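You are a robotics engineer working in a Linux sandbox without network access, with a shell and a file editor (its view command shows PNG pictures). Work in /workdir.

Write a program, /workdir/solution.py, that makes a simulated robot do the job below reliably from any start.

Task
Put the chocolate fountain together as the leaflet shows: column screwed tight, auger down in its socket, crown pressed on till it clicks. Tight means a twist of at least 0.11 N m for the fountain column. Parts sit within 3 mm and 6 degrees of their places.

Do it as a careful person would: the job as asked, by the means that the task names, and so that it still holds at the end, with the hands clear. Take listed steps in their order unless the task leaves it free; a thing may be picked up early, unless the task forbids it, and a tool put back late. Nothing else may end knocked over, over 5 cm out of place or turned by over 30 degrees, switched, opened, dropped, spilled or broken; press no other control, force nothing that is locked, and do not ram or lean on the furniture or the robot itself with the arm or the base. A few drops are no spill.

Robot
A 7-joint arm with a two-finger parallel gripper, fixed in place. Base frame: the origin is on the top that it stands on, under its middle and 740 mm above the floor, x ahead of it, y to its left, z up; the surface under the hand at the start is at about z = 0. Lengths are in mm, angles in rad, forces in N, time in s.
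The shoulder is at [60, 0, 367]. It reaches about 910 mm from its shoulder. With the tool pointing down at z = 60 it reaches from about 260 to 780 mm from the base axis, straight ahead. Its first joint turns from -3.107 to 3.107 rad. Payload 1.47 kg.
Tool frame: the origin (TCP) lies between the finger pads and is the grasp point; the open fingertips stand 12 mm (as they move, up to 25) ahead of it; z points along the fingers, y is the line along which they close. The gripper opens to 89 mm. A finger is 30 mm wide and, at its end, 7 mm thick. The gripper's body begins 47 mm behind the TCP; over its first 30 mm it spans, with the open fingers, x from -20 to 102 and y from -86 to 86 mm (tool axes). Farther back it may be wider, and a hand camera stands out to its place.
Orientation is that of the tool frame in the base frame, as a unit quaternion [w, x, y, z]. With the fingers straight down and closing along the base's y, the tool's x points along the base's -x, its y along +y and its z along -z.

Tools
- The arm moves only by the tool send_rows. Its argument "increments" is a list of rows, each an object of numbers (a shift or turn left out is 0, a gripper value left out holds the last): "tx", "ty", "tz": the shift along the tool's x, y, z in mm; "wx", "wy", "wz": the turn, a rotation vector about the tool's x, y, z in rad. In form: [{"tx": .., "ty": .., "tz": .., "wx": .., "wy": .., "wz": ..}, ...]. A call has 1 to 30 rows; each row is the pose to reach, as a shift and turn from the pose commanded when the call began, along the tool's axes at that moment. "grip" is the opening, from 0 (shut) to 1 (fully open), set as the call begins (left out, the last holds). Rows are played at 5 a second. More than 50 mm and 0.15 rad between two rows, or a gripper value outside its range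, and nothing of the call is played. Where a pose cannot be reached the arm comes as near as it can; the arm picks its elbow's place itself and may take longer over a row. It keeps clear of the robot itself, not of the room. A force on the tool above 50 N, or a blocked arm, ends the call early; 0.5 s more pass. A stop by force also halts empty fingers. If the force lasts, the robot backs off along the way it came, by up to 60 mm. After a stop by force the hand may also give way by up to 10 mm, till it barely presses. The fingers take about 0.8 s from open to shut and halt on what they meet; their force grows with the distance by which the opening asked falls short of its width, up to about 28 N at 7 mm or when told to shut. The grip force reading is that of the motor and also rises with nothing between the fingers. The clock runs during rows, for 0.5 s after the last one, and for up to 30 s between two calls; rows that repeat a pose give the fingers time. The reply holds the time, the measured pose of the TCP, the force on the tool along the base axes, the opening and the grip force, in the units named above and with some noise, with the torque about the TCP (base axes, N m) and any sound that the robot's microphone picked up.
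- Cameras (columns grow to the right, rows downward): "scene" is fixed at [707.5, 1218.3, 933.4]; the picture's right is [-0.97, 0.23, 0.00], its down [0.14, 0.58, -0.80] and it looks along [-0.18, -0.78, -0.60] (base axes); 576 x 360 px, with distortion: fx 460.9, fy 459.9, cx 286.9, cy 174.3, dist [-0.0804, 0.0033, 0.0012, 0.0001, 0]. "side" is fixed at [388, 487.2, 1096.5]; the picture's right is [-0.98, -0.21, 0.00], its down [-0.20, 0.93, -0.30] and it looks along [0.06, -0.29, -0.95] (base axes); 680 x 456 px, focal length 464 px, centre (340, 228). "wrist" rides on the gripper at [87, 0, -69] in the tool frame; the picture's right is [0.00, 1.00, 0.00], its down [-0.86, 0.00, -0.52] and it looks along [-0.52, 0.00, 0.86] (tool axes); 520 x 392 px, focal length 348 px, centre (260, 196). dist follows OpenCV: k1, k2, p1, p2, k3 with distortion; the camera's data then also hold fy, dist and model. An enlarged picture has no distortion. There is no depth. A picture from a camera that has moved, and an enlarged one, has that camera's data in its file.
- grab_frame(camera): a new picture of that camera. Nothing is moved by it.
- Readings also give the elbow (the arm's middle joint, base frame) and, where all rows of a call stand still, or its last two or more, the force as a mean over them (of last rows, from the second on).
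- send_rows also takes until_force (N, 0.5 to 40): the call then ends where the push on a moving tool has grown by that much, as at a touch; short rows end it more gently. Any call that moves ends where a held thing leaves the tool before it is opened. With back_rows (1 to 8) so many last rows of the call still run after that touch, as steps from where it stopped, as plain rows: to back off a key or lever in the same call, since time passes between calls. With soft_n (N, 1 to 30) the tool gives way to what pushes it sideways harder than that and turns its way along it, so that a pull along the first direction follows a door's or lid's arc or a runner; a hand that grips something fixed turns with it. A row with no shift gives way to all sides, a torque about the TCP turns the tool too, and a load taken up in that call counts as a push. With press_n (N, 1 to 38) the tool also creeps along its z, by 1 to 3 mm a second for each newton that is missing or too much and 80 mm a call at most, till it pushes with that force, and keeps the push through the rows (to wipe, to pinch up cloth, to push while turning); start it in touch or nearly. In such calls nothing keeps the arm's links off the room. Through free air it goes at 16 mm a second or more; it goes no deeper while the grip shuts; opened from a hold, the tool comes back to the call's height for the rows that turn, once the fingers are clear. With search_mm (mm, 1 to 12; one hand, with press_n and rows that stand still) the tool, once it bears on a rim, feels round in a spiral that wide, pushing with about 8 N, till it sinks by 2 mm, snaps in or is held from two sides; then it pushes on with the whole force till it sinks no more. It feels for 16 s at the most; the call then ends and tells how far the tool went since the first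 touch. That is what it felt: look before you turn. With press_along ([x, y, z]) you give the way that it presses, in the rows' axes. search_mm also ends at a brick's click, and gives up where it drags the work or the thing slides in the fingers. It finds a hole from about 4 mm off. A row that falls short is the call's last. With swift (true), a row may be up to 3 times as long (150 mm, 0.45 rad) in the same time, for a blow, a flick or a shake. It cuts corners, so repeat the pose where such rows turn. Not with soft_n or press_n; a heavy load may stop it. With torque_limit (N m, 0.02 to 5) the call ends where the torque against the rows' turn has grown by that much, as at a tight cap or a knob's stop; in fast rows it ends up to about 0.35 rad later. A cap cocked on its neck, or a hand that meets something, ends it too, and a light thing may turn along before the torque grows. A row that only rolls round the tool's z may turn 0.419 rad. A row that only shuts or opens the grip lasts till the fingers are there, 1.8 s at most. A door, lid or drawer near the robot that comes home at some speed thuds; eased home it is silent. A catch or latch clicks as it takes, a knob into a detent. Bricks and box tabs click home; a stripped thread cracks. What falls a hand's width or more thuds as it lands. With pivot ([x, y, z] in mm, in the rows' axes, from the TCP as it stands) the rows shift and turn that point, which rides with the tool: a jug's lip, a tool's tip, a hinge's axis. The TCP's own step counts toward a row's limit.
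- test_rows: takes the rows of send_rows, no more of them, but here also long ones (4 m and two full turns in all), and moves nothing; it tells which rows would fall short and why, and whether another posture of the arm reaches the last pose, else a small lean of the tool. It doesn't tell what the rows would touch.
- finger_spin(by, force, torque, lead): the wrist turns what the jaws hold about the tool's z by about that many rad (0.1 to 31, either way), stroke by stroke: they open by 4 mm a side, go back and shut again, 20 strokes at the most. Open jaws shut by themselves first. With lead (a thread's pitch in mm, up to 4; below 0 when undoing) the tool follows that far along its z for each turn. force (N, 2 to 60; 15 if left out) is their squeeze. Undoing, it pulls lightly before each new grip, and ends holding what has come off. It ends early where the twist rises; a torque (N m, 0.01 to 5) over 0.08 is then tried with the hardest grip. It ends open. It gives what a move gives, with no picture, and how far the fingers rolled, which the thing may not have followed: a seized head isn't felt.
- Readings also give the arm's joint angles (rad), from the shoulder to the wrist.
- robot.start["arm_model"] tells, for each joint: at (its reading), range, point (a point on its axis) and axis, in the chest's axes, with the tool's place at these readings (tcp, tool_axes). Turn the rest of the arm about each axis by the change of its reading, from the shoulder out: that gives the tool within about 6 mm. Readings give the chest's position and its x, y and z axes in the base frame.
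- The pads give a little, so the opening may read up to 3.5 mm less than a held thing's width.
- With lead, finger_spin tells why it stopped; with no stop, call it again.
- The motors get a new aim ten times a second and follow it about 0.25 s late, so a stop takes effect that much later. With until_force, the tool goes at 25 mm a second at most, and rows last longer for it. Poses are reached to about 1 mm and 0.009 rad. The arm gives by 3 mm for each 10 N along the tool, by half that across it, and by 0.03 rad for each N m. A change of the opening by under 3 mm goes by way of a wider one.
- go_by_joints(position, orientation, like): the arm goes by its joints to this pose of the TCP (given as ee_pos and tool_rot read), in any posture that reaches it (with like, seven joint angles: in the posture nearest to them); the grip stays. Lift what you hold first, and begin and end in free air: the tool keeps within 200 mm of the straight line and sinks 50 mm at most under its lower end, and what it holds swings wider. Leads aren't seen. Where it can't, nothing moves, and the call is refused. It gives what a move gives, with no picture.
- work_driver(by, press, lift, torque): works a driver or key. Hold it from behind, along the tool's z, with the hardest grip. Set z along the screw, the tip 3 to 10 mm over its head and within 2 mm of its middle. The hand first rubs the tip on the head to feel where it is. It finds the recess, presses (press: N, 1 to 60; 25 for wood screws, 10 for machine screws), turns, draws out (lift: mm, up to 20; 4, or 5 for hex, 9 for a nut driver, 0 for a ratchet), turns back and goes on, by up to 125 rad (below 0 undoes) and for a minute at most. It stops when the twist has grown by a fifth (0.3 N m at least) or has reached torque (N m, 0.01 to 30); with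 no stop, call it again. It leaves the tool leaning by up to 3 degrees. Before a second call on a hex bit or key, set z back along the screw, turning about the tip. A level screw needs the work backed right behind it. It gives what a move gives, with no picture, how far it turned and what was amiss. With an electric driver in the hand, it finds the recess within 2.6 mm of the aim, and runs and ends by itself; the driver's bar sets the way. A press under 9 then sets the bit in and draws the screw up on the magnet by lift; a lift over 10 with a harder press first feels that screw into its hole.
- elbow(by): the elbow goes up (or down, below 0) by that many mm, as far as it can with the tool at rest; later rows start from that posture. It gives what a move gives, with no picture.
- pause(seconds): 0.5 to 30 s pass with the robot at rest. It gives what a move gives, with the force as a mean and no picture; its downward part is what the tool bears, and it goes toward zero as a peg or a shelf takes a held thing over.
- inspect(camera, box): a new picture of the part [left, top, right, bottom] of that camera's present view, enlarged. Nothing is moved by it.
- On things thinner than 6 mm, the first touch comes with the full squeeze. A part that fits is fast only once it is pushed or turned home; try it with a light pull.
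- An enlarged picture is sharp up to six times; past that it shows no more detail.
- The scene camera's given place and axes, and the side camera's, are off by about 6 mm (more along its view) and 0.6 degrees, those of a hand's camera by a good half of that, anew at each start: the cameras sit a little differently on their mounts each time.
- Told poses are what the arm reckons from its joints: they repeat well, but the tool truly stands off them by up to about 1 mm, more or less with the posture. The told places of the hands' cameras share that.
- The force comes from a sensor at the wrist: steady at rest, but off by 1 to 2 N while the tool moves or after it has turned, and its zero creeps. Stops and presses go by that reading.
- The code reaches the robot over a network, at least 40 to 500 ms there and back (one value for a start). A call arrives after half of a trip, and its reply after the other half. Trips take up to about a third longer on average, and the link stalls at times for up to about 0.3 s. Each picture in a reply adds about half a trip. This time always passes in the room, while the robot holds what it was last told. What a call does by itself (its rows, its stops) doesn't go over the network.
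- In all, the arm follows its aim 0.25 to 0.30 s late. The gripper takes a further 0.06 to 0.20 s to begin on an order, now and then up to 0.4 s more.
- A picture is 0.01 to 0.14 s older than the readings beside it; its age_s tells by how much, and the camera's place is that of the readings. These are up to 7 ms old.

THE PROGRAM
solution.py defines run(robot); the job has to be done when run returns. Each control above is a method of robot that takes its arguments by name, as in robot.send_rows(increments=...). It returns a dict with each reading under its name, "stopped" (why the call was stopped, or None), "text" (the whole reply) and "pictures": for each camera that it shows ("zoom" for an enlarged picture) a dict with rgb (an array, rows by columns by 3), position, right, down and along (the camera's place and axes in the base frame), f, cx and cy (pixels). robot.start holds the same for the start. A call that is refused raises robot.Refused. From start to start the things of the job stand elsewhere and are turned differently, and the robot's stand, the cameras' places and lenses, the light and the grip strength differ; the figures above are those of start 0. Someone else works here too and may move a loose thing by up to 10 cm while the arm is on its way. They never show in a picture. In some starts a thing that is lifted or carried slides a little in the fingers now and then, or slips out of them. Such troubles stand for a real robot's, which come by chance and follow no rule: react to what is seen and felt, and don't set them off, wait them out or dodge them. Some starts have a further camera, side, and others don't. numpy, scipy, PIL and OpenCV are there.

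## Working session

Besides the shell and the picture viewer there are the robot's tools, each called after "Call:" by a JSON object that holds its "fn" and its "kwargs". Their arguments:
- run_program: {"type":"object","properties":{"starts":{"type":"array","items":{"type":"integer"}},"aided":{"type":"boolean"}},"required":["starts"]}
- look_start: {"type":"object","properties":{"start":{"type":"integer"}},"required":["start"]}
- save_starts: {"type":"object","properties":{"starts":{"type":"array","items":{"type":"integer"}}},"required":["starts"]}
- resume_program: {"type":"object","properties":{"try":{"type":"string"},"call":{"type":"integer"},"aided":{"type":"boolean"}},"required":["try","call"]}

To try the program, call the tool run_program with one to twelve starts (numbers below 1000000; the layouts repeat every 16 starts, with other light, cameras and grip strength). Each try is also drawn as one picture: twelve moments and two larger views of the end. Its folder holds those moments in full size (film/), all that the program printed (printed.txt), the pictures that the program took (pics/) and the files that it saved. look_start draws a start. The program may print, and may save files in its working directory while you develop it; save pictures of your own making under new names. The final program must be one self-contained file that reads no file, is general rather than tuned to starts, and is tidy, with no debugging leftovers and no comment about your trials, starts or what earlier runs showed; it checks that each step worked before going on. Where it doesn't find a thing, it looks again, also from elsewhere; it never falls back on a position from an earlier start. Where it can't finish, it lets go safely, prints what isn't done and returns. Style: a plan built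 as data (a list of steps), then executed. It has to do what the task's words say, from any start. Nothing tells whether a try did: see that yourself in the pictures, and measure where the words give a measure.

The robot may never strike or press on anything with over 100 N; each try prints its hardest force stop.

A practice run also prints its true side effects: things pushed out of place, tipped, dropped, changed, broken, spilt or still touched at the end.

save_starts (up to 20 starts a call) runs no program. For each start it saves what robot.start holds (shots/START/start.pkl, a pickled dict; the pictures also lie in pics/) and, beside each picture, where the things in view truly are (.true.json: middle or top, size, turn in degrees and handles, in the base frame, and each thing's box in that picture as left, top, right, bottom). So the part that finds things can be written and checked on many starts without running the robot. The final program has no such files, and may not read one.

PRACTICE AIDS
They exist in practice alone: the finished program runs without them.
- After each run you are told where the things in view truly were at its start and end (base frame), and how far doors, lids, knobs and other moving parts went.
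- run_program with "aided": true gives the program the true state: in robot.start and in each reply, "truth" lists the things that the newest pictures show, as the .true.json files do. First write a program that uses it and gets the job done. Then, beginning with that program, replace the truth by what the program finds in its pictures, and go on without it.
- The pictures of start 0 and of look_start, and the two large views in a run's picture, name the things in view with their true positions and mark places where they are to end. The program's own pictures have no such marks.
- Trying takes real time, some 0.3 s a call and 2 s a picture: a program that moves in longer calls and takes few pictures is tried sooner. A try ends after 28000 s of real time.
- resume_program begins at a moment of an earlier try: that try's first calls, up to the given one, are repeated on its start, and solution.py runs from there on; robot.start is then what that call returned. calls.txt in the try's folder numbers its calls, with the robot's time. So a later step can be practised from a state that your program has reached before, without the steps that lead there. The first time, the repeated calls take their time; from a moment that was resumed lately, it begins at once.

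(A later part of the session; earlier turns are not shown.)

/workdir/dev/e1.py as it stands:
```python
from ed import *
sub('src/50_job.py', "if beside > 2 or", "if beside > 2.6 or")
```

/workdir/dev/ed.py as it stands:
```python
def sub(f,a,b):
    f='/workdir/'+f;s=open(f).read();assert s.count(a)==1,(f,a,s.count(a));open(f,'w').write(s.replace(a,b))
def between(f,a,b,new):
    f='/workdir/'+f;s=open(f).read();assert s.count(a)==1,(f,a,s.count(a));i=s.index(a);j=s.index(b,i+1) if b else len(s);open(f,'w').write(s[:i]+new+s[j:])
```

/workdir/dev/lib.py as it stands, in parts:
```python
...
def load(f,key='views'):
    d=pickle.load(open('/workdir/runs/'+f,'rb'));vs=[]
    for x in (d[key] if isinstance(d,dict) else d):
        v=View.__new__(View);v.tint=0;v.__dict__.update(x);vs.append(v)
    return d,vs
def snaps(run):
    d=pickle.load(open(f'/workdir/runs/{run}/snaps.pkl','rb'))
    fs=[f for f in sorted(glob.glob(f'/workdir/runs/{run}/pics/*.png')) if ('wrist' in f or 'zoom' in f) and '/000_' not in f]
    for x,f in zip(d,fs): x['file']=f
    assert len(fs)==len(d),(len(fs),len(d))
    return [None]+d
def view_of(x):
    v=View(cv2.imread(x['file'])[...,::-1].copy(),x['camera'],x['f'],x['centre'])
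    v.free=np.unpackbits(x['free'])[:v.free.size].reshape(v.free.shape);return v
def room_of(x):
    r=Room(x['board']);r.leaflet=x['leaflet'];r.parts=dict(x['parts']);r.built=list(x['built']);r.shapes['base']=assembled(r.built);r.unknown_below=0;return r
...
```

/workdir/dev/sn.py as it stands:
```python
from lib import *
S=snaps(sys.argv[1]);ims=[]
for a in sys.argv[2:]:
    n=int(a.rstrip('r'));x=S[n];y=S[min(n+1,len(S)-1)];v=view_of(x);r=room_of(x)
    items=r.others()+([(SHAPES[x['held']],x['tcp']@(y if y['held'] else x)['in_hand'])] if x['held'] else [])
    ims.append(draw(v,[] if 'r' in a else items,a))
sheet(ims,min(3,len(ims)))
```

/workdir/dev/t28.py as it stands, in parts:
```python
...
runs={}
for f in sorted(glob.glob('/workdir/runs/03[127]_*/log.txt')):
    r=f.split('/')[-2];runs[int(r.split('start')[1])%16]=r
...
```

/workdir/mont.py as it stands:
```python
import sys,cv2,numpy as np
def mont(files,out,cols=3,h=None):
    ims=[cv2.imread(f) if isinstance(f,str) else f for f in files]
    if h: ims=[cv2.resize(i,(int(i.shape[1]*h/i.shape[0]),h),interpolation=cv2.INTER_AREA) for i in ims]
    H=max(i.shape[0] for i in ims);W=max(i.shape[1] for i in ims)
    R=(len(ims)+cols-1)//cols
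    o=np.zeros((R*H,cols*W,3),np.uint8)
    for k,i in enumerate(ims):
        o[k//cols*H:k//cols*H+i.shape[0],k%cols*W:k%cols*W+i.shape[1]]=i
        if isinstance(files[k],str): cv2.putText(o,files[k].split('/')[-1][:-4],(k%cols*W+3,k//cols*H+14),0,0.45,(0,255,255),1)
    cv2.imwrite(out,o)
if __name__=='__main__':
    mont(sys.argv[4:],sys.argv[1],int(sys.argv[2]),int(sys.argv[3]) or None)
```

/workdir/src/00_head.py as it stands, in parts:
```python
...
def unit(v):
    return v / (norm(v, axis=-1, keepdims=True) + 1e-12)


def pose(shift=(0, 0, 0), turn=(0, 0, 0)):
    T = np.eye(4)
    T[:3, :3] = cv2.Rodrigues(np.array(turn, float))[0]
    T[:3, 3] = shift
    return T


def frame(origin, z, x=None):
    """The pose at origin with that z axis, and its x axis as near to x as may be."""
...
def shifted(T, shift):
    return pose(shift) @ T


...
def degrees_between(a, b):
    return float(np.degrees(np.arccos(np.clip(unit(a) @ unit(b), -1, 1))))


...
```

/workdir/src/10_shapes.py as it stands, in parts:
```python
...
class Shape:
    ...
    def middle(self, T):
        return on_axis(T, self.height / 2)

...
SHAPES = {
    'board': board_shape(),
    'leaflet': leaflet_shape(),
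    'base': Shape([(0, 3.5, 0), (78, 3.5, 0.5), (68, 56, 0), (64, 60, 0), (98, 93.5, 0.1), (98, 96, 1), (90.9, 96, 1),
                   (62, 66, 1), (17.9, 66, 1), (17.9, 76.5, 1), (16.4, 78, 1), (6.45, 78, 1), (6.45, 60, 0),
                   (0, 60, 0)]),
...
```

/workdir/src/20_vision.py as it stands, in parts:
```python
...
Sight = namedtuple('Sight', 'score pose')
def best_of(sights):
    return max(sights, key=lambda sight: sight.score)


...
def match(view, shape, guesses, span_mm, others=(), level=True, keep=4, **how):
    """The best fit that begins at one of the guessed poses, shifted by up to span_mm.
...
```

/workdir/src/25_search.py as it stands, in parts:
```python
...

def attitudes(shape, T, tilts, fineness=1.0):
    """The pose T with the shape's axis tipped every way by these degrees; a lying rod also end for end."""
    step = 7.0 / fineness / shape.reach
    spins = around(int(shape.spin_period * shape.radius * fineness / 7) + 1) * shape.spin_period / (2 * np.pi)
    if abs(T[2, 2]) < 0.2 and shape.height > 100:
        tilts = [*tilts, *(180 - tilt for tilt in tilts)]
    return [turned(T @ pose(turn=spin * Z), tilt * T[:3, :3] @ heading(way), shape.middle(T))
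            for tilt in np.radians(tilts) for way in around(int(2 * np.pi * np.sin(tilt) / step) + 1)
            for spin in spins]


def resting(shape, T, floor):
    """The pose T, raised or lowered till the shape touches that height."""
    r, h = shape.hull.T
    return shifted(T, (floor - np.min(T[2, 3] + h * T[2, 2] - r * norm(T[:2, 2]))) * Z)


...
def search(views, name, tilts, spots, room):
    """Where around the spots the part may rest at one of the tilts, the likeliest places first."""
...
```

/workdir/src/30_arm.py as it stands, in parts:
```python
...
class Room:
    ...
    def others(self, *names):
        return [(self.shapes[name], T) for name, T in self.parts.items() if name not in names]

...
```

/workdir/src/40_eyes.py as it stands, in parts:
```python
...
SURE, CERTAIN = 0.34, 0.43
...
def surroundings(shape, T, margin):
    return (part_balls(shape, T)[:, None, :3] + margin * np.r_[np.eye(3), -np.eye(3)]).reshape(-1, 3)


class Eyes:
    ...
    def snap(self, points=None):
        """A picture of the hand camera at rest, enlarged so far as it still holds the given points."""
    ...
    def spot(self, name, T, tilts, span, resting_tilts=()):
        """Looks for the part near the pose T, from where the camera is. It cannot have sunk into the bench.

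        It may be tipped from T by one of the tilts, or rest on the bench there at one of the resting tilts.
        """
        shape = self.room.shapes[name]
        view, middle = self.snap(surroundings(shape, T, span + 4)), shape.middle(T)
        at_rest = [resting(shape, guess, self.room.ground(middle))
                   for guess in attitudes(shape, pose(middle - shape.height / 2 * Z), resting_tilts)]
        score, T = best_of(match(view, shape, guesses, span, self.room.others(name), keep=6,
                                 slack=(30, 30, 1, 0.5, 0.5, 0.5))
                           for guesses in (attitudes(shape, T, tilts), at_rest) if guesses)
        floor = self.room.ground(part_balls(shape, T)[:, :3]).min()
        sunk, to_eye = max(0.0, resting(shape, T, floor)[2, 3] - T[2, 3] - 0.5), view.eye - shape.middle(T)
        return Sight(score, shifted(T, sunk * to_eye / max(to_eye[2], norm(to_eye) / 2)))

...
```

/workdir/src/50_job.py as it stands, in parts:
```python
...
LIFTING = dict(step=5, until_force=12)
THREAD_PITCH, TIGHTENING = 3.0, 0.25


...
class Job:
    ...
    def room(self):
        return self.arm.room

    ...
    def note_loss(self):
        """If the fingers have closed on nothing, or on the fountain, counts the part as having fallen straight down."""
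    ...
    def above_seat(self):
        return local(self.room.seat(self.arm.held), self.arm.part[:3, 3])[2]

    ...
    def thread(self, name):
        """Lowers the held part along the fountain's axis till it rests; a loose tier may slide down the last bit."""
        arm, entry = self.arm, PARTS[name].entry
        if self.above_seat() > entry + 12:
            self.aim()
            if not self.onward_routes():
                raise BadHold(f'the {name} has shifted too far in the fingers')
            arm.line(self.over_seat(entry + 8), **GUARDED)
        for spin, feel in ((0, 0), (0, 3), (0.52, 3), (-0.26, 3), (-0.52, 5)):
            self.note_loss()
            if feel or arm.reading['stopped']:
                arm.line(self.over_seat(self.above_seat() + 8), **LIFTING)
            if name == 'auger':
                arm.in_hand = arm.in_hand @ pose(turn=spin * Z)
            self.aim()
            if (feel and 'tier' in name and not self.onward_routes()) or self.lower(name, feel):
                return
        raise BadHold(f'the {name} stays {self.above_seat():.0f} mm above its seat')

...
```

```bash
cd /workdir && grep -H "measure#.* auger True" runs/03[1278]_*/log.txt | sed 's/runs\///; s/\/log.txt//' | awk '{print}' | cut -c1-135; grep -l "auger.* t\(8[0-9]\|9[0-9]\|10[0-9]\)\." runs/*/log.txt
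```

```text
031_start150: 500.8  measure#50 auger True [0.64, 0.63, 0.49, 0.45] 0.33 [ 0.7  0.5 -0. ] ax[-0.1 -0.2] t0.2 yaw23 base [456.1 161.2   
031_start160: 354.8  measure#44 auger True [0.69, 0.74, 0.51, 0.52] 0.37 [-0.4 -0.3 -0. ] ax[0.5 0.1] t0.5 yaw53 base [444.3 119.3   9.
031_start161: 512.4  measure#66 auger True [0.64, 0.66, 0.51, 0.51] 0.53 [ 0.5 -0.2 -0.1] ax[-0.1  0.2] t0.2 yaw6 base [ 414.1 -191.3  
031_start162: 438.0  measure#44 auger True [0.67, 0.71, 0.51, 0.47] 0.52 [-0.7 -0.3 -0.1] ax[ 0.4 -0.1] t0.4 yaw1 base [ 516.8 -120.5  
031_start163: 408.9  measure#44 auger True [0.69, 0.74, 0.48, 0.47] 0.45 [-0.2 -0.7 -0.2] ax[0.2 0.1] t0.2 yaw2 base [ 449.9 -229.8   1
031_start164: 369.7  measure#44 auger True [0.68, 0.67, 0.51, 0.49] 0.44 [-0.1 -0.5 -0.1] ax[ 0.1 -0.2] t0.2 yaw2 base [ 398.3 -230.9  
031_start165: 338.0  measure#44 auger True [0.65, 0.67, 0.45, 0.48] 0.46 [ 0.5  0.3 -0.1] ax[-0.  -0.1] t0.1 yaw-164 base [349.8 279.9 
031_start167: 381.7  measure#44 auger True [0.66, 0.71, 0.48, 0.48] 0.37 [ 0.1 -0.3 -0. ] ax[-0.4 -0.3] t0.4 yaw8 base [ 393.1 -285.2  
032_start162: 454.5  measure#48 auger True [0.67, 0.71, 0.45, 0.5] 0.51 [ 0.1 -0.4 -0.1] ax[0.2 0.2] t0.3 yaw1 base [ 516.4 -120.7   10
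032_start166: 459.9  measure#52 auger True [0.58, 0.61, 0.46, 0.48] 0.33 [0.1 0.1 0.1] ax[ 0.2 -0.2] t0.3 yaw145 base [454.5 162.    8.
032_start168: 493.3  measure#62 auger True [0.76, 0.73, 0.46, 0.5] 0.51 [-0.1  0.1 -0.1] ax[-0.1 -0. ] t0.1 yaw14 base [ 496.5 -202.5  
032_start169: 358.3  measure#44 auger True [0.67, 0.69, 0.51, 0.49] 0.36 [ 0.  -0.5  0. ] ax[-0.1 -0.1] t0.2 yaw5 base [ 449.9 -180.8  
032_start170: 369.1  measure#44 auger True [0.7, 0.73, 0.55, 0.48] 0.27 [-0.4  0.2 -0.1] ax[ 0.1 -0. ] t0.1 yaw-58 base [550.9 154.2   
032_start171: 399.6  measure#44 auger True [0.67, 0.76, 0.46, 0.54] 0.41 [-0.  -0.4 -0.2] ax[-0.  -0.1] t0.1 yaw68 base [ 439.8 -280.9 
032_start172: 370.1  measure#44 auger True [0.71, 0.74, 0.55, 0.55] 0.48 [-0.8 -0.2  0. ] ax[ 0.7 -0.8] t1.1 yaw-104 base [ 361.8 -185.
032_start173: 361.4  measure#45 auger True [0.67, 0.69, 0.51, 0.55] 0.55 [ 0.7  0.9 -0.1] ax[-0.1  0.3] t0.4 yaw-178 base [443.9 -86.5 
032_start174: 461.7  measure#58 auger True [0.78, 0.78, 0.49, 0.48] 0.44 [ 0.  -0.1 -0.1] ax[-0.1 -0.3] t0.3 yaw-77 base [ 501.3 -230.1
032_start175: 372.6  measure#46 auger True [0.63, 0.66, 0.55, 0.46] 0.54 [-0.8  0.2 -0. ] ax[ 0.2 -0. ] t0.2 yaw-57 base [ 499.6 -279.4
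037_start1004: 348.2  measure#44 auger True [0.63, 0.66, 0.52, 0.5] 0.53 [-0.4 -0.5 -0. ] ax[ 0.  -0.7] t0.7 yaw-60 base [ 360.9 -186.5
037_start1010: 419.7  measure#44 auger True [0.66, 0.73, 0.46, 0.52] 0.5 [-0.  -0.1 -0.1] ax[-0.2  0.1] t0.3 yaw1 base [ 516.  -120.2  
037_start1014: 440.8  measure#50 auger True [0.71, 0.73, 0.47, 0.47] 0.47 [ 0.5  0.4 -0.2] ax[ 0.  -0.2] t0.2 yaw-93 base [456.3 162.8 
037_start1021: 392.6  measure#46 auger True [0.71, 0.74, 0.5, 0.58] 0.59 [0.5 1.3 0. ] ax[-0.1  0.3] t0.3 yaw-178 base [442.9 -87.8   6
037_start2018: 416.9  measure#44 auger True [0.59, 0.63, 0.46, 0.47] 0.49 [-0.  -0.6  0. ] ax[-0.  0.] t0.0 yaw3 base [ 516.3 -120.1   
037_start2023: 371.0  measure#44 auger True [0.7, 0.78, 0.46, 0.48] 0.3 [-0. -0. -0.] ax[0.3 0. ] t0.3 yaw1 base [ 394.6 -282.7    9.7]
037_start2028: 428.4  measure#44 auger True [0.7, 0.71, 0.49, 0.51] 0.5 [-0.8 -0.6 -0. ] ax[ 0.1 -0.6] t0.6 yaw-81 base [ 361.  -188.  
037_start2033: 385.2  measure#45 auger True [0.71, 0.73, 0.51, 0.5] 0.53 [-0.3  0.7 -0. ] ax[-0.1 -0.5] t0.5 yaw-72 base [ 414.6 -191.6
037_start3000: 434.0  measure#45 auger True [0.69, 0.73, 0.53, 0.5] 0.48 [-0.3 -0.4 -0.1] ax[ 0.2 -0.2] t0.3 yaw160 base [ 494.  -203.2
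037_start3011: 444.7  measure#44 auger True [0.66, 0.73, 0.45, 0.44] 0.33 [-0.3 -0.6 -0. ] ax[ 0.1 -0.1] t0.1 yaw1 base [ 448.9 -228.9 
037_start3013: 417.7  measure#44 auger True [0.59, 0.62, 0.46, 0.5] 0.48 [ 0.6  0.2 -0.2] ax[-0.1 -0. ] t0.1 yaw-160 base [350.4 279.5 
037_start3019: 407.0  measure#44 auger True [0.64, 0.74, 0.49, 0.48] 0.45 [-0.9 -0.6 -0.1] ax[0.1 0. ] t0.1 yaw1 base [ 437.2 -283.2   
038_start2018: 410.6  measure#44 auger True [0.59, 0.63, 0.45, 0.44] 0.47 [-0.6 -0.7  0. ] ax[0.3 0.1] t0.3 yaw2 base [ 515.  -120.    
038_start40000: 372.4  measure#44 auger True [0.68, 0.74, 0.49, 0.53] 0.37 [-0.5  0.1 -0.1] ax[0.5 0.1] t0.5 yaw86 base [445.6 120.7  1
038_start40004: 387.7  measure#44 auger True [0.68, 0.69, 0.5, 0.49] 0.44 [-1.  -0.1 -0.1] ax[ 0.4 -0.2] t0.5 yaw1 base [ 398.9 -229.3 
038_start40009: 379.6  measure#46 auger True [0.7, 0.8, 0.5, 0.54] 0.41 [-0.  -0.4  0.1] ax[-0.1 -0.1] t0.2 yaw4 base [ 449.3 -179.7   
038_start40010: 371.6  measure#44 auger True [0.62, 0.63, 0.45, 0.51] 0.52 [ 0.1  0.1 -0.1] ax[-0.2  0.1] t0.2 yaw-60 base [552.4 155.6
038_start40014: 412.1  measure#44 auger True [0.67, 0.73, 0.53, 0.47] 0.46 [-0.2 -0.4 -0.1] ax[-0.1 -0. ] t0.1 yaw0 base [ 499.6 -229.8
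038_start40015: 374.1  measure#45 auger True [0.68, 0.72, 0.5, 0.51] 0.55 [-0.7  0.2  0. ] ax[0.2 0.1] t0.2 yaw-56 base [ 499.8 -280.3 
038_start50006: 452.4  measure#52 auger True [0.64, 0.63, 0.48, 0.47] 0.41 [-0.4  0.9  0.2] ax[ 0.3 -0.5] t0.6 yaw60 base [456.6 160.6 
038_start50007: 394.9  measure#44 auger True [0.6, 0.66, 0.41, 0.45] 0.42 [-0.6 -0.6 -0.1] ax[0.2 0.1] t0.2 yaw170 base [ 395.1 -282.4 
038_start50012: 322.6  measure#44 auger True [0.68, 0.69, 0.5, 0.52] 0.51 [ 0.1 -1.2 -0. ] ax[ 0.  -0.3] t0.3 yaw2 base [ 363.4 -184.5 
038_start50013: 388.2  measure#45 auger True [0.63, 0.7, 0.5, 0.51] 0.39 [-0.6  1.  -0.4] ax[-0.2  0.4] t0.4 yaw8 base [445.  -87.4   6
runs/028_start124/log.txt
runs/029_start129/log.txt
runs/029_start130/log.txt
runs/030_start157/log.txt
runs/031_start161/log.txt
runs/032_start168/log.txt
runs/040_start50008/log.txt
```

```bash
cd /workdir/dev && cat > t30.py <<'F'
from lib import *
S=snaps('040_start50008') if 0 else None
run='040_start50008'
d=pickle.load(open(f'/workdir/runs/{run}/snaps.pkl','rb'))
fs=[f for f in sorted(glob.glob(f'/workdir/runs/{run}/pics/*.png'),key=lambda f:int(os.path.basename(f).split('_')[0])) if ('wrist' in f or 'zoom' in f)]
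print(len(d),len(fs),fs[:4])
F
python3 t30.py
```

```text
235 236 ['/workdir/runs/040_start50008/pics/191_wrist.png', '/workdir/runs/040_start50008/pics/195_zoom.png', '/workdir/runs/040_start50008/pics/197_zoom.png', '/workdir/runs/040_start50008/pics/200_zoom.png']
```

```bash
cd /workdir/dev && python3 - <<'F'
from ed import *
sub('dev/lib.py','''    fs=[f for f in sorted(glob.glob(f'/workdir/runs/{run}/pics/*.png')) if ('wrist' in f or 'zoom' in f) and '/000_' not in f]
''','''    fs=[f for f in sorted(glob.glob(f'/workdir/runs/{run}/pics/*.png'),key=lambda f:int(os.path.basename(f).split('_')[0])) if ('wrist' in f or 'zoom' in f) and '/000_' not in f]
    if len(fs)==len(d)+1: fs=fs[1:]
''')
F
cat > t30.py <<'F'
from lib import *
import re
from multiprocessing import Pool
run='040_start50008';S=snaps(run);sh=SHAPES['auger']
cases=[]
for l in open(f'/workdir/runs/{run}/log.txt'):
    m=re.search(r'spot#(\d+) auger ([\d.]+) \[(.*?)\] ax\[(.*?)\] t([\d.]+) yaw(-?\d+)',l)
    if m and float(m[5])>60:
        mid=np.array(m[3].split(),float);ax=np.radians(np.array(m[4].split(),float));z=np.r_[ax,np.cos(np.radians(float(m[5])))]
        cases.append((int(m[1]),float(m[2]),frame(mid-100*unit(z),z)))
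def one(c):
    n,s0,T=c;v=view_of(S[n]);r=room_of(S[n]);out=[]
    for fin,keep,span in((1,6,20),(2,12,20),(3,6,25)):
        t=time.time()
        s=match(v,sh,attitudes(sh,T,(0,),fin),span,r.others('auger'),keep=keep,slack=(30,30,1,.5,.5,.5))
        out.append('%.2f %s t%.0f %.1fs'%(s.score,sh.middle(s.pose).round(),degrees_between(s.pose[:3,2],Z),time.time()-t))
    return n,s0,out
for r in Pool(4).map(one,cases): print(*r)
F
python3 t30.py; python3 sn.py 040_start50008 8r 9r 24r 104r 106r 132r
```

```text
8 0.41 ['0.39 [ 701. -140.   35.] t103 0.3s', '0.39 [ 701. -140.   35.] t102 0.4s', '0.38 [ 700. -140.   35.] t102 0.3s']
9 0.33 ['0.33 [ 699. -146.   34.] t81 0.3s', '0.32 [ 696. -158.   34.] t72 0.4s', '0.29 [ 700. -144.   34.] t79 0.3s']
17 0.36 ['0.36 [ 700. -150.   32.] t76 0.3s', '0.35 [ 696. -159.   34.] t72 0.5s', '0.33 [ 696. -159.   34.] t72 0.3s']
24 0.32 ['0.28 [ 699. -141.   37.] t100 0.3s', '0.33 [ 700. -140.   36.] t100 0.4s', '0.30 [ 699. -139.   38.] t100 0.3s']
33 0.38 ['0.40 [ 701. -141.   33.] t103 0.3s', '0.41 [ 700. -140.   34.] t103 0.4s', '0.41 [ 700. -141.   34.] t103 0.3s']
34 0.26 ['0.33 [ 696. -153.   37.] t77 0.3s', '0.35 [ 696. -153.   37.] t77 0.5s', '0.33 [ 696. -152.   36.] t75 0.3s']
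41 0.2 ['0.25 [ 683. -196.   32.] t107 0.3s', '0.25 [ 679. -206.   32.] t107 0.5s', '0.22 [ 678. -209.   33.] t107 0.3s']
56 0.34 ['0.32 [ 699. -146.   33.] t81 0.1s', '0.36 [ 695. -159.   33.] t71 0.5s', '0.32 [ 699. -146.   33.] t81 0.3s']
57 0.11 ['0.15 [ 685. -189.   22.] t96 0.3s', '0.15 [ 685. -189.   22.] t96 0.5s', '0.17 [ 690. -167.   21.] t88 0.4s']
70 0.3 ['0.37 [ 690. -175.   31.] t74 0.3s', '0.40 [ 700. -147.   30.] t77 0.5s', '0.37 [ 691. -172.   31.] t74 0.3s']
71 0.3 ['0.41 [ 702. -141.   33.] t104 0.3s', '0.41 [ 702. -142.   33.] t103 0.4s', '0.38 [ 703. -141.   34.] t106 0.3s']
79 0.33 ['0.37 [ 697. -156.   32.] t76 0.2s', '0.36 [ 701. -146.   31.] t78 0.5s', '0.36 [ 701. -146.   31.] t78 0.3s']
93 0.39 ['0.44 [ 703. -141.   34.] t101 0.3s', '0.44 [ 703. -142.   35.] t100 0.5s', '0.44 [ 703. -141.   35.] t100 0.3s']
94 0.48 ['0.47 [ 702. -144.   30.] t102 0.3s', '0.46 [ 702. -144.   31.] t102 0.5s', '0.47 [ 702. -144.   30.] t102 0.3s']
99 0.48 ['0.51 [ 701. -143.   31.] t105 0.3s', '0.52 [ 701. -145.   31.] t105 0.5s', '0.52 [ 701. -145.   31.] t104 0.3s']
100 0.58 ['0.59 [ 701. -144.   30.] t105 0.2s', '0.58 [ 701. -144.   30.] t105 0.4s', '0.52 [ 701. -144.   29.] t104 0.3s']
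104 0.32 ['0.50 [600.   4.  12.] t89 0.2s', '0.49 [600.   4.  12.] t89 0.4s', '0.33 [601.   2.  12.] t89 0.3s']
106 0.28 ['0.43 [601.   4.   9.] t90 0.2s', '0.43 [601.   4.   9.] t90 0.4s', '0.43 [601.   4.  10.] t90 0.3s']
107 0.21 ['0.23 [609.   9.  25.] t104 0.2s', '0.27 [604.  11.  24.] t100 0.4s', '0.24 [605.  10.  24.] t101 0.3s']
115 0.5 ['0.49 [599.   4.  10.] t88 0.2s', '0.50 [599.   4.  10.] t88 0.4s', '0.50 [599.   4.  10.] t88 0.3s']
118 0.54 ['0.53 [601.   4.  11.] t91 0.2s', '0.54 [601.   4.  12.] t91 0.4s', '0.50 [600.   4.  11.] t90 0.3s']
120 0.48 ['0.49 [601.   4.  10.] t91 0.2s', '0.49 [601.   4.  10.] t91 0.4s', '0.49 [601.   4.  10.] t91 0.3s']
125 0.56 ['0.54 [599.   4.  10.] t90 0.2s', '0.59 [599.   4.  10.] t90 0.4s', '0.58 [599.   4.  10.] t90 0.3s']
126 0.52 ['0.48 [599.   4.  11.] t90 0.2s', '0.52 [599.   4.  11.] t90 0.4s', '0.50 [599.   4.  11.] t90 0.3s']
132 0.38 ['0.52 [559.   4.  12.] t89 0.3s', '0.52 [558.   4.  11.] t89 0.3s', '0.52 [558.   4.  11.] t89 0.1s']
135 0.5 ['0.48 [558.   6.   9.] t91 0.1s', '0.48 [558.   6.   9.] t91 0.2s', '0.48 [558.   6.   9.] t91 0.2s']
139 0.58 ['0.58 [559.   4.  11.] t91 0.2s', '0.58 [559.   4.  11.] t91 0.2s', '0.59 [559.   4.  11.] t91 0.1s']
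140 0.57 ['0.57 [559.   4.  11.] t90 0.1s', '0.57 [559.   4.  11.] t90 0.2s', '0.55 [559.   4.  11.] t90 0.1s']
```

View /workdir/v/a.png

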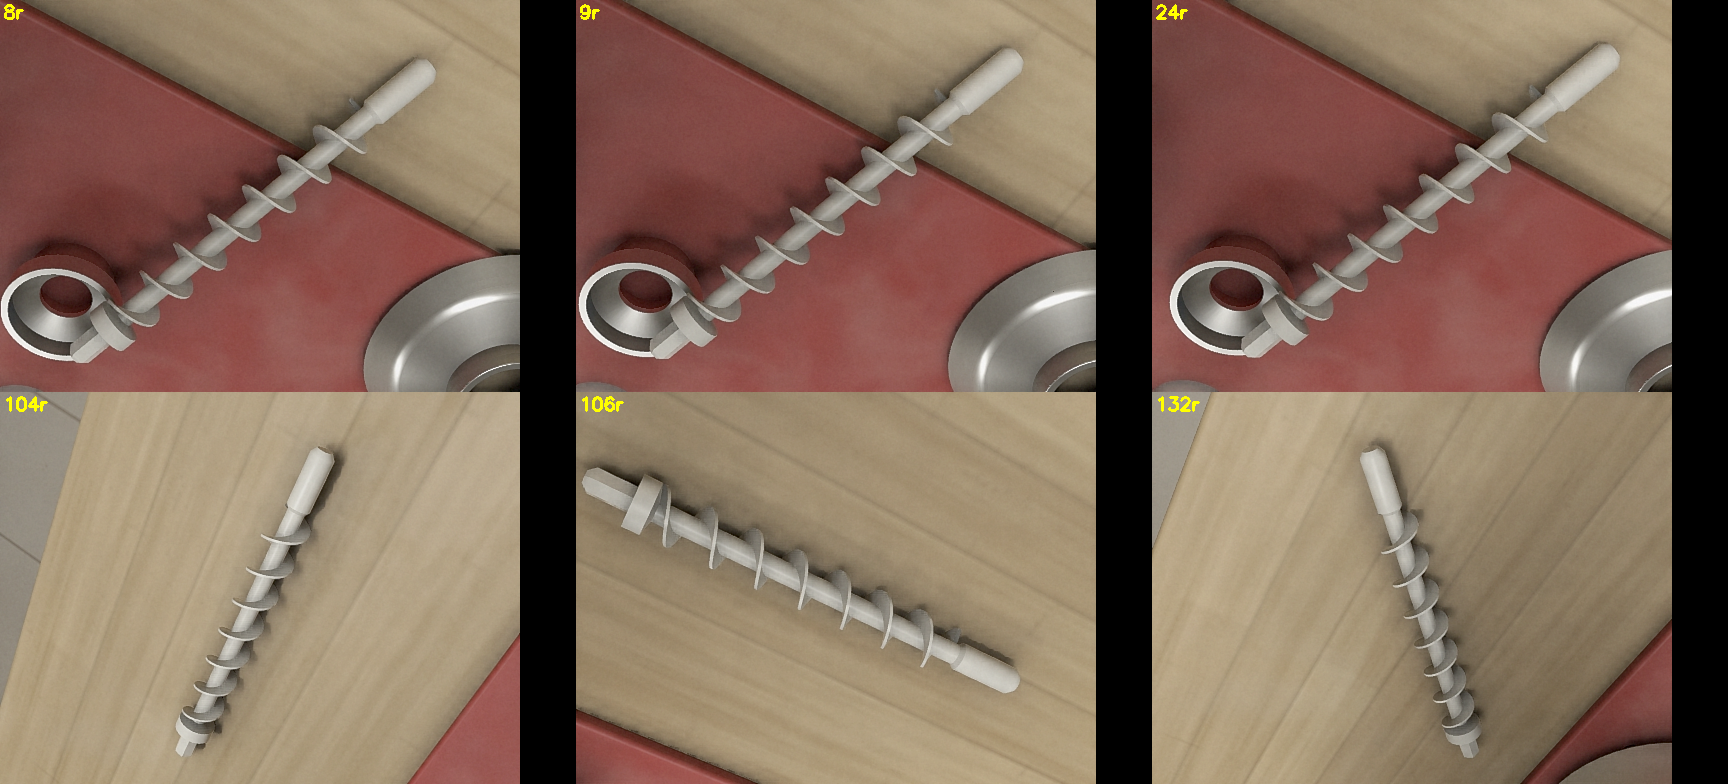

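```bash
cd /workdir/dev && python3 - <<'F'
from ed import *
sub('src/25_search.py','if abs(T[2, 2]) < 0.2 and shape.height > 100:','if abs(T[2, 2]) < 0.5 and shape.height > 100:')
F
cat > t30.py <<'F'
from lib import *
import re
from multiprocessing import Pool
sh=SHAPES['auger']
cases=[];SS={}
for run in ['040_start50008','031_start161','032_start168']:
  SS[run]=snaps(run)
  for l in open(f'/workdir/runs/{run}/log.txt'):
    m=re.search(r'spot#(\d+) auger ([\d.]+) \[(.*?)\] ax\[(.*?)\] t([\d.]+) yaw(-?\d+)',l)
    if m and float(m[2])<0.45:
        mid=np.array(m[3].split(),float);ax=np.radians(np.array(m[4].split(),float));z=np.r_[ax,np.cos(np.radians(float(m[5])))]
        cases.append((run,int(m[1]),float(m[2]),frame(mid-100*unit(z),z)))
def one(c):
    run,n,s0,T0=c;S=SS[run];v=view_of(S[n]);r=room_of(S[n]);out=[]
    for tilts,ds,zs in (((0,),(-8,0,8),5),((0,4),(-6,0,6),5)):
        t=time.time();sight=Sight(0,T0);k=0
        while True:
            T=sight.pose;to=unit(v.eye-sh.middle(T));k+=1
            b=best_of(match(v,sh,attitudes(sh,shifted(T,d*to),tilts),25,r.others('auger'),keep=4,slack=(30,30,zs,.5,.5,.5)) for d in ds)
            if b.score<sight.score+0.01: break
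            sight=b
        s=sight
        out.append('%.2f %s t%.0f %d %.1fs'%(s.score,sh.middle(s.pose).round(),degrees_between(s.pose[:3,2],Z),k,time.time()-t))
    return run[:3],n,s0,out
for r in Pool(4).map(one,cases): print(*r)
F
python3 t30.py
```

```text
040 6 0.18 ['0.28 [ 497. -212.  177.] t6 3 1.2s', '0.20 [ 494. -197.  164.] t2 2 2.2s']
040 8 0.41 ['0.49 [ 703. -144.   28.] t107 2 1.1s', '0.49 [ 703. -144.   28.] t107 2 4.2s']
040 9 0.33 ['0.48 [ 703. -145.   28.] t105 2 1.3s', '0.49 [ 703. -144.   29.] t107 3 6.3s']
040 16 0.17 ['0.19 [ 302. -626.   99.] t5 2 0.8s', '0.19 [ 302. -626.   99.] t5 2 1.8s']
040 17 0.36 ['0.50 [ 702. -144.   29.] t107 3 1.9s', '0.50 [ 702. -144.   29.] t107 3 6.2s']
040 24 0.32 ['0.50 [ 702. -144.   29.] t106 2 1.3s', '0.50 [ 702. -144.   29.] t106 2 4.1s']
040 30 0.14 ['0.13 [ 531. -177.  172.] t2 2 0.9s', '0.14 [ 506. -201.  173.] t7 2 2.2s']
040 32 0.16 ['0.22 [ 666. -205.  111.] t6 3 1.6s', '0.20 [ 660. -234.  112.] t11 2 2.5s']
040 33 0.38 ['0.51 [ 702. -144.   28.] t105 2 1.3s', '0.50 [ 702. -144.   29.] t106 2 4.2s']
040 34 0.26 ['0.51 [ 702. -144.   28.] t105 2 1.3s', '0.50 [ 702. -144.   28.] t105 3 6.3s']
040 41 0.2 ['0.52 [ 701. -146.   27.] t105 5 3.2s', '0.54 [ 701. -147.   26.] t105 6 12.3s']
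040 53 0.14 ['0.17 [ 488. -161.  178.] t5 3 1.3s', '0.19 [ 486. -179.  172.] t9 2 1.9s']
040 55 0.18 ['0.19 [ 665. -213.  101.] t7 3 1.6s', '0.18 [ 664. -211.  109.] t7 2 2.5s']
040 56 0.34 ['0.51 [ 702. -145.   28.] t105 2 1.3s', '0.50 [ 702. -144.   28.] t106 2 4.1s']
040 57 0.11 ['0.54 [ 703. -145.   27.] t106 6 3.6s', '0.54 [ 703. -145.   27.] t106 3 6.0s']
040 70 0.3 ['0.50 [ 701. -147.   26.] t105 3 1.8s', '0.48 [ 701. -147.   25.] t105 2 3.9s']
040 71 0.3 ['0.52 [ 700. -144.   27.] t103 2 1.2s', '0.53 [ 700. -144.   27.] t103 3 5.7s']
040 77 0.13 ['0.14 [ 494. -169.  175.] t6 2 0.8s', '0.21 [ 485. -188.  162.] t7 2 1.8s']
040 79 0.33 ['0.51 [ 702. -144.   28.] t106 2 1.2s', '0.49 [ 702. -144.   28.] t107 2 4.0s']
040 86 0.2 ['0.20 [ 687. -329.  112.] t12 2 1.0s', '0.20 [ 692. -338.  111.] t12 2 2.1s']
040 93 0.39 ['0.53 [ 700. -143.   28.] t104 2 1.2s', '0.53 [ 700. -143.   28.] t104 2 4.4s']
040 104 0.32 ['0.51 [599.   5.   9.] t89 2 1.1s', '0.50 [600.   4.  11.] t89 3 5.3s']
040 106 0.28 ['0.51 [602.   2.   7.] t89 3 1.4s', '0.51 [602.   2.   7.] t89 2 2.9s']
040 107 0.21 ['0.53 [601.   2.   8.] t89 5 2.4s', '0.52 [601.   2.   7.] t89 4 6.0s']
040 114 0.18 ['0.24 [ 298. -621.  113.] t9 3 1.2s', '0.20 [ 298. -630.   98.] t10 3 2.6s']
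040 132 0.38 ['0.53 [558.   4.   9.] t90 2 1.2s', '0.52 [556.   3.   7.] t90 4 7.2s']
040 134 0.1 ['0.16 [539.   2. 101.] t6 3 1.5s', '0.16 [545.  15. 105.] t9 3 3.1s']
031 39 0.1 ['0.11 [587.   1.  98.] t1 2 0.9s', '0.13 [604.  -0.  96.] t5 3 3.1s']
031 41 0.31 ['0.48 [ 600. -118.   16.] t90 2 1.1s', '0.48 [ 600. -118.   15.] t90 3 4.0s']
031 42 0.21 ['0.22 [ 601. -107.   25.] t101 2 0.5s', '0.50 [ 599. -119.   18.] t89 3 2.6s']
031 49 0.22 ['0.22 [ 693. -323.  112.] t7 2 1.1s', '0.22 [ 693. -323.  112.] t7 2 1.6s']
032 39 0.13 ['0.15 [591. -29. 105.] t5 2 0.4s', '0.19 [593. -21.  92.] t15 3 1.4s']
```

```bash
cd /workdir/dev && python3 - <<'F'
from ed import *
sub('src/25_search.py','''    if abs(T[2, 2]) < 0.5 and shape.height > 100:
''','''    if lying_rod(shape, T):
''')
sub('src/25_search.py','''def attitudes(shape, T, tilts, fineness=1.0):
''','''def lying_rod(shape, T):
    return abs(T[2, 2]) < 0.5 and shape.height > 100


def attitudes(shape, T, tilts, fineness=1.0):
''')
sub('src/25_search.py','''def resting(shape, T, floor):
''','''def polished(view, shape, sight, others):
    """Tries poses round a doubtful fit, also nearer and farther, for as long as that betters it."""
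    to_eye = unit(view.eye - shape.middle(sight.pose))
    better = best_of(match(view, shape, attitudes(shape, shifted(sight.pose, nearer * to_eye), (0,)), 25, others,
                           slack=(30, 30, 5, 0.5, 0.5, 0.5)) for nearer in (-8, 0, 8))
    return polished(view, shape, better, others) if better.score > sight.score + 0.01 else sight


def resting(shape, T, floor):
''')
sub('src/40_eyes.py','''        shape = self.room.shapes[name]
        view, middle = self.snap(surroundings(shape, T, span + 4)), shape.middle(T)
''','''        shape, others = self.room.shapes[name], self.room.others(name)
        view, middle = self.snap(surroundings(shape, T, span + 4)), shape.middle(T)
''')
sub('src/40_eyes.py','''        score, T = best_of(match(view, shape, guesses, span, self.room.others(name), keep=6,
                                 slack=(30, 30, 1, 0.5, 0.5, 0.5))
                           for guesses in (attitudes(shape, T, tilts), at_rest) if guesses)
''','''        score, T = best_of(match(view, shape, guesses, span, others, keep=6, slack=(30, 30, 1, 0.5, 0.5, 0.5))
                           for guesses in (attitudes(shape, T, tilts), at_rest) if guesses)
        if score < CERTAIN and lying_rod(shape, T):
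            score, T = polished(view, shape, Sight(score, T), others)
''')
sub('src/50_job.py','''        for spin, feel in ((0, 0), (0, 3), (0.52, 3), (-0.26, 3), (-0.52, 5)):
            self.note_loss()
''','''        spins = iter((0, 0.52, -0.26, -0.52))
        for feel in (0, 3, 3, 3, 5):
            self.note_loss()
''')
sub('src/50_job.py','''            if name == 'auger':
                arm.in_hand = arm.in_hand @ pose(turn=spin * Z)
''','''            if feel and name == 'auger' and self.above_seat() < SOCKET_DEPTH + 12:
                arm.in_hand = arm.in_hand @ pose(turn=next(spins) * Z)
''')
sub('src/50_job.py','''THREAD_PITCH, TIGHTENING = 3.0, 0.25
''','''THREAD_PITCH, TIGHTENING, SOCKET_DEPTH = 3.0, 0.25, 18.0
''')
F
cd .. && dev/build.sh dev/x_log.py dev/x_res.py && python3 -c "import solution" && echo ok
```

```text
ok
```

Call:
{"fn": "resume_program", "kwargs": {"try": "038_start50008", "call": 162}}

```text
start 50008: the program ran to its end; ended at 1538 s after 719 calls; force stops 0; side effects: none; picture: runs/041_start50008/film.png
truly, at the start (base frame, mm): fountain base middle [497.0, -203.0, 58.0], turned -86.0 degrees; fountain auger middle [665.0, -330.0, 110.0], turned 180.0 degrees; large fountain tier middle [860.0, -167.0, 25.0], turned -23.0 degrees; medium fountain tier middle [161.0, -328.0, 26.0], turned 151.0 degrees; small fountain tier middle [302.0, -90.0, 20.0], turned -99.0 degrees; auger guide middle [327.0, -237.0, 26.0], turned 39.0 degrees; fountain column middle [478.0, -378.0, 93.0], turned -120.0 degrees; fountain crown middle [651.0, -228.0, 25.0], turned 126.0 degrees
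truly, at the end (base frame, mm): fountain base middle [496.0, -203.0, 58.0], turned -87.0 degrees; fountain auger middle [496.0, -203.0, 170.0], turned 93.0 degrees; large fountain tier middle [496.0, -203.0, 136.0], turned -146.0 degrees; medium fountain tier middle [496.0, -203.0, 170.0], turned -145.0 degrees; small fountain tier middle [497.0, -204.0, 203.0], turned -126.0 degrees; auger guide middle [496.0, -203.0, 268.0], turned 33.0 degrees; fountain column middle [496.0, -203.0, 159.0], turned -121.0 degrees; fountain crown middle [496.0, -203.0, 244.0], turned 85.0 degrees
Trying to lower the auger into its socket: the auger is no longer where it was seen.
Trying to lower the auger into its socket: the auger is no longer where it was seen.
Trying to lower the auger into its socket: the auger is no longer where it was seen.
Trying to lower the auger into its socket: the auger has to be put down and gripped anew.
Trying to lower the auger into its socket: the auger slipped out of the fingers.
Trying to lower the auger into its socket: the auger does not show where it should be held.
Trying to lower the auger into its socket: the auger has to be approached another way.
Trying to lower the auger into its socket: the auger does not show where it should be held.
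done
```

```bash
cd /workdir && awk '/== put on the large/{exit} {print}' runs/041_start50008/log.txt | cut -c1-200
```

```text
 308.3 == lower the auger into its socket call 0
 321.7  measure#4 auger False [0.75, 0.75, 0.23, 0.24] 0.18 [-0.   0.   0.1] ax[ 0.1 -0.1] t0.1 yaw0 base [ 496.  -203.6   10.1] ax[0. 0.] t0.1 yaw-88
 325.0  plate#5 [ 496.  -203.6   10.1] ax[0. 0.] t0.1 yaw-89
 332.8  spot#6 auger 0.16 [ 480.7 -207.   170.2] ax[-1.4 -3.1] t3.4 yaw180 d [-15.5  -3.5  -0. ]
 336.9  search auger (0, 3) 1 [(0.21, array([ 662., -202.,  110.])), (0.12, array([ 681., -166.,  110.]))] 2s
 343.1  spot#8 auger 0.17 [ 663.5 -203.2  109.9] ax[-7.3  7.7] t10.7 yaw-1 d [ 1.8 -1.6  0.1]
 343.1  search auger (90,) 1 [(0.11, array([ 736., -181.,   21.])), (0.1, array([ 431., -459.,   21.]))] 5s
 371.6  search auger (0, 3) 6 [(0.19, array([ 309., -640.,  100.])), (0.09, array([ 738., -125.,  108.]))] 7s
 386.2  spot#15 auger 0.14 [ 301.7 -626.7  100.2] ax[0.4 3.1] t3.1 yaw-82 d [-7.1 12.9  0.2]
 386.2  search auger (90,) 6 [(0.12, array([ 703., -136.,   13.])), (0.11, array([ 693., -188.,   20.]))] 24s
 430.9  search auger (0, 3) 6 [(0.2, array([ -85., -266.,  100.])), (0.16, array([ -53., -248.,  100.]))] 7s
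 446.2  spot#22 auger 0.10 [ -76.9 -245.2  100.3] ax[-2.1 -2.4] t3.1 yaw109 d [ 8.  20.4  0.1]
 446.2  search auger (90,) 6 [(0.2, array([ 705., -148.,   15.])), (0.1, array([ 913., -424.,    9.]))] 31s
 484.9  spot#23 auger 0.62 [ 701.4 -143.4   31.2] ax[21.6 50.9] t105.0 yaw169 d [-3.6  4.6 16.1]
 494.2  flight#25 0.61 [ 663.6 -232.3   57.1] ax[21.6 50.9] t105.0 yaw160
 499.4  spot#26 auger 0.49 [ 699.7 -146.4   30.8] ax[-21.8 -51.1] t75.7 yaw150 d [-1.7 -3.  -0.4]
 499.4 !! pick the auger is no longer where it was seen
 507.9  plate#27 [ 496.  -203.6   10.1] ax[0. 0.] t0.1 yaw-88
 513.3  spot#28 auger 0.49 [ 700.7 -142.7   31.7] ax[21.7 50.8] t105.3 yaw164 d [-0.7  0.7  0.5]
 522.9  flight#30 0.64 [ 662.8 -231.4   58.2] ax[21.7 50.8] t105.3 yaw159
 527.3  spot#31 auger 0.50 [ 700.1 -146.7   30.9] ax[-21.6 -51.2] t76.1 yaw153 d [-0.5 -4.  -0.8]
 527.3 !! pick the auger is no longer where it was seen
 533.3  plate#32 [ 496.  -203.6   10.1] ax[0. 0.] t0.1 yaw-87
 537.8  spot#33 auger 0.47 [ 701.6 -136.8   38.6] ax[22.  49.3] t109.5 yaw161 d [1.  5.9 6.8]
 560.1  flight#37 0.51 [ 663.2 -222.8   72. ] ax[22.  49.3] t109.5 yaw161
 564.4  spot#38 auger 0.50 [ 701.  -144.2   31.4] ax[-21.7 -51. ] t75.3 yaw140 d [-0.6 -7.4 -7.2]
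 564.4 !! pick the auger is no longer where it was seen
 571.6  plate#39 [ 496.  -203.6   10.1] ax[0. 0.] t0.1 yaw-89
 576.6  spot#40 auger 0.46 [ 698.8 -143.    38.4] ax[22.4 49.7] t107.8 yaw154 d [-2.8 -6.2 -0.2]
 598.5  flight#44 0.42 [ 659.6 -229.8   68.9] ax[22.4 49.7] t107.8 yaw165
 605.5  spot#45 auger 0.45 [ 703.5 -138.8   38.8] ax[20.9 49.7] t109.7 yaw33 d [4.7 4.2 0.5]
 614.8  spot#46 auger 0.51 [ 700.8 -144.6   33.8] ax[21.6 50.5] t106.6 yaw180 d [-2.7 -5.8 -5. ]
 624.9  picked auger None lean 90 gap 21.6
 626.0  hand#47 True 0.49 d [16.2  1.2  6.1] [-0.1 -1.4  0.5] y0.2 gap 21.6
 647.3   call 160 send_rows stopped in row 12: TOUCH None [] [636.7, 9.8, 30.4] F [0.0, 0.0, 0.5] M [-0.01, -0.03, 0.0] gap 21.6 
 652.7  set_down auger [639.9   4.1  11.5] ax[-28.  50.] t90.1 yaw-151
 659.1  spot#48 base 0.67 [ 495.8 -203.    58.1] ax[-0.  -0.1] t0.1 yaw-89 d [-0.3  0.6 -0. ]
 666.2  plate#49 [ 495.8 -202.9   10.1] ax[-0.  -0.1] t0.1 yaw-87
 672.5  spot#50 auger 0.48 [630.3  20.6  11.3] ax[-27.8  50.1] t90.3 yaw-151 d [-9.6 16.5 -0.3]
 678.3  flight#51 0.51 [678.8 -66.9  11.8] ax[-27.8  50.1] t90.3 yaw-151
 683.4  spot#52 auger 0.50 [630.3  20.6  11.1] ax[-28.  50.] t89.9 yaw-151 d [-0.   0.  -0.2]
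 692.3  spot#53 auger 0.51 [630.3  20.9  11.2] ax[-28.  50.] t89.8 yaw-151 d [0.  0.3 0.1]
 697.3  picked auger None lean 60 gap 12.1
 698.4  hand#54 True 0.49 d [-0.9 -0.2  3.3] [-0.3 -0.8 -0.3] y-0.4 gap 12.1
 698.4 !! call go_by_joints was refused: it found no way there; nothing moved
 707.5   call 193 send_rows stopped in row 12: the held thing left the tool thud [] [432.6, -16.8, 472.6] F [0.3, 0.1, 0.9] M [-0.06, 0.04, -0.03] gap 0.0 
 716.7  plate#55 [ 495.8 -202.9   10.1] ax[-0.  -0.1] t0.1 yaw-87
 721.8  spot#56 auger 0.14 [406.8 -20.3  99.7] ax[-4.4  4.9] t6.6 yaw-175 d [-32.3  15.8  -0.3]
 726.1  search auger (0, 3) 1 [(0.16, array([497.,  -1., 100.])), (0.13, array([519., -16., 100.]))] 2s
 726.1  search auger (90,) 1 [(0.33, array([530., -24.,   8.])), (0.19, array([559., -18.,  13.]))] 5s
 737.8  spot#58 auger 0.50 [530.6 -23.1  11.9] ax[57.   6.1] t89.3 yaw-84 d [0.6 0.4 3.6]
 745.5  flight#60 0.58 [431.1 -33.8  10.7] ax[57.   6.1] t89.3 yaw-83
 749.9  spot#61 auger 0.56 [530.8 -22.9  11.5] ax[56.9  6.4] t89.6 yaw-83 d [ 0.2  0.2 -0.4]
 759.2  spot#62 auger 0.52 [530.1 -23.4  11.2] ax[56.9  6.4] t90.3 yaw-84 d [-0.6 -0.4 -0.3]
 766.7  picked auger None lean -80 gap 12.4
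 767.8  hand#63 True 0.41 d [0.1 1.3 0.4] [ 0.   0.3 -0.2] y0.2 gap 12.4
 780.1  fount#64 True 0.0 d [0. 0. 0.]
 781.6  hand#65 False 0.16 d [0. 0. 0.] [-0.  0. -0.] y0.2 gap 12.4
 796.6 !! call go_by_joints was refused: it found no way there; nothing moved
 807.6   call 244 send_rows stopped in row 11: TOUCH None [] [486.0, 85.9, 27.6] F [0.4, -0.1, 0.5] M [0.03, 0.0, 0.0] gap 12.4 
 812.9  set_down auger [438.5   4.7  11.5] ax[28.9 49.5] t90.1 yaw-30
 818.0  spot#66 base 0.68 [ 496.1 -203.    57.8] ax[-0.  -0.1] t0.1 yaw-87 d [ 0.3  0.  -0.3]
 824.6  plate#67 [ 496.1 -202.9    9.8] ax[-0.  -0.1] t0.1 yaw-87
 830.8  spot#68 auger 0.53 [448.6  -0.9  14. ] ax[26.6 50.7] t87.8 yaw146 d [10.1 -5.6  2.5]
 843.6  flight#71 0.49 [402.3 -89.4  10.2] ax[26.6 50.7] t87.8 yaw116
 847.5  spot#72 auger 0.53 [448.    0.3  12.4] ax[25.7 51.2] t89.0 yaw152 d [-0.6  1.2 -1.6]
 855.9  spot#73 auger 0.51 [447.1  -0.4  11.3] ax[25.5 51.3] t90.3 yaw155 d [-0.9 -0.8 -1.1]
 861.1 !! pick the auger has to be approached another way
 870.9  plate#74 [ 496.1 -202.9    9.8] ax[-0.  -0.1] t0.1 yaw-88
 876.4  spot#75 auger 0.52 [447.4   0.2  12. ] ax[25.6 51.3] t89.2 yaw149 d [0.3 0.6 0.7]
 885.9  flight#78 0.54 [402.9 -89.3  10.7] ax[25.6 51.3] t89.2 yaw153
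 891.6  spot#79 auger 0.56 [447.3  -0.2  11.1] ax[25.5 51.3] t89.9 yaw153 d [-0.1 -0.4 -0.9]
 899.2  spot#80 auger 0.52 [447.3   0.   11. ] ax[25.6 51.3] t90.1 yaw154 d [-0.1  0.2 -0.1]
 906.7  picked auger None lean 60 gap 12.1
 907.8  hand#81 True 0.43 d [-1.6 -0.4  2.8] [0.9 0.  0.5] y1.5 gap 12.1
 919.2  fount#82 True 0.0 d [0. 0. 0.]
 920.5  hand#83 True 0.42 d [-3.8 -1.7  9.1] [ 0.5 -5.6 -0.4] y-0.2 gap 12.1
 927.1  fount#84 True 0.0 d [0. 0. 0.]
 928.4  hand#85 True 0.33 d [2.  0.4 1.5] [-0.2 -0.  -0. ] y0.2 gap 12.1
 935.4   call 333 send_rows stopped in row 3: TOUCH None [] [504.9, -194.4, 430.3] F [0.0, -0.2, 1.1] M [-0.04, -0.03, 0.01] gap 12.1 
 935.4  lower ('auger', 0) False 153.7
 937.5  fount#86 True 0.0 d [0. 0. 0.]
 938.8  hand#87 True 0.38 d [-0.  -0.5 -0. ] [ 0.3  0.  -0.1] y-0.3 gap 12.1
 945.8   call 344 send_rows stopped in row 3: TOUCH None [] [504.1, -193.1, 430.2] F [-0.1, -0.2, 0.9] M [-0.01, -0.01, 0.01] gap 12.1 
 963.0   call 345 send_rows None None [] [501.6, -192.4, 429.4] F [-0.1, -0.9, 3.6] M [-0.11, 0.06, -0.03] gap 12.1 
 963.0  lower ('auger', 3) False 152.8
 965.2  fount#88 True 0.0 d [0. 0. 0.]
 966.5  hand#89 False 0.33 d [0. 0. 0.] [-0. -0. -0.] y-0.3 gap 12.1
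 986.6   call 356 send_rows stopped in row 13: TOUCH None [] [216.7, -425.3, 29.2] F [-0.3, -0.2, 0.6] M [0.02, -0.05, -0.01] gap 12.1 
 991.9  set_down auger [ 319.3 -395.9   21.5] ax[-55. -16.] t90.0 yaw-74
 999.0  spot#90 base 0.79 [ 495.4 -203.5   58.5] ax[0. 0.] t0.1 yaw-88 d [-0.6 -0.5  0.7]
1007.4  plate#91 [ 495.4 -203.5   10.5] ax[0. 0.] t0.1 yaw-87
1013.6  spot#92 auger 0.16 [ 342.4 -395.2   37.2] ax[-54.9 -15.5] t95.1 yaw116 d [23.1  0.8 15.7]
1020.4  search auger (0, 3) 1 [(0.12, array([ 568., -282.,  110.])), (0.08, array([ 419., -280.,  110.]))] 2s
1020.4  search auger (90,) 1 [(0.35, array([ 332., -418.,   19.])), (0.33, array([ 331., -423.,    9.]))] 5s
1035.0  spot#94 auger 0.45 [ 330.3 -421.    12.4] ax[-57.1  -4.4] t91.3 yaw96 d [-1.9 -2.6 -6.7]
1045.9  flight#96 0.51 [ 430.  -413.4   14.7] ax[-57.1  -4.4] t91.3 yaw96
1050.1  spot#97 auger 0.52 [ 333.3 -421.    13. ] ax[-57.1  -4. ] t88.6 yaw90 d [ 3.  -0.   0.6]
1059.4  spot#98 auger 0.54 [ 329.  -422.1   13.5] ax[-57.1  -3.7] t92.3 yaw94 d [-4.3 -1.   0.5]
1066.7  picked auger None lean 80 gap 12.1
1067.7  hand#99 True 0.49 d [ 1.1 -2.1  9.7] [ 0.2 -3.8 -1. ] y-3.3 gap 12.1
1082.0  fount#100 True 0.0 d [0. 0. 0.]
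1083.3  hand#101 True 0.4 d [-2.7  0.6 15.8] [-0.  -4.1  0.2] y-2.8 gap 12.1
1090.1  fount#102 True 0.0 d [0. 0. 0.]
1091.4  hand#103 True 0.47 d [-4.6  1.9 11.3] [-0.1 -3.4  0.7] y-0.9 gap 12.1
1121.4   call 425 send_rows stopped in row 27: TOUCH None [] [508.5, -188.5, 272.8] F [0.2, -0.1, 0.5] M [0.01, 0.02, -0.02] gap 12.1 
1121.4  lower ('auger', 0) True 0.2
1140.2  measure#107 auger True [0.81, 0.79, 0.51, 0.49] 0.4 [-0.3  0.5 -0. ] ax[-0.1 -0.1] t0.1 yaw40 base [ 496.2 -203.5   10.2] ax[0. 0.] t0.0 yaw-87
```

```bash
cd /workdir/dev && python3 sn.py 041_start50008 63 65 83 85 87 89 99 101 103
```

```text
(no output)
```

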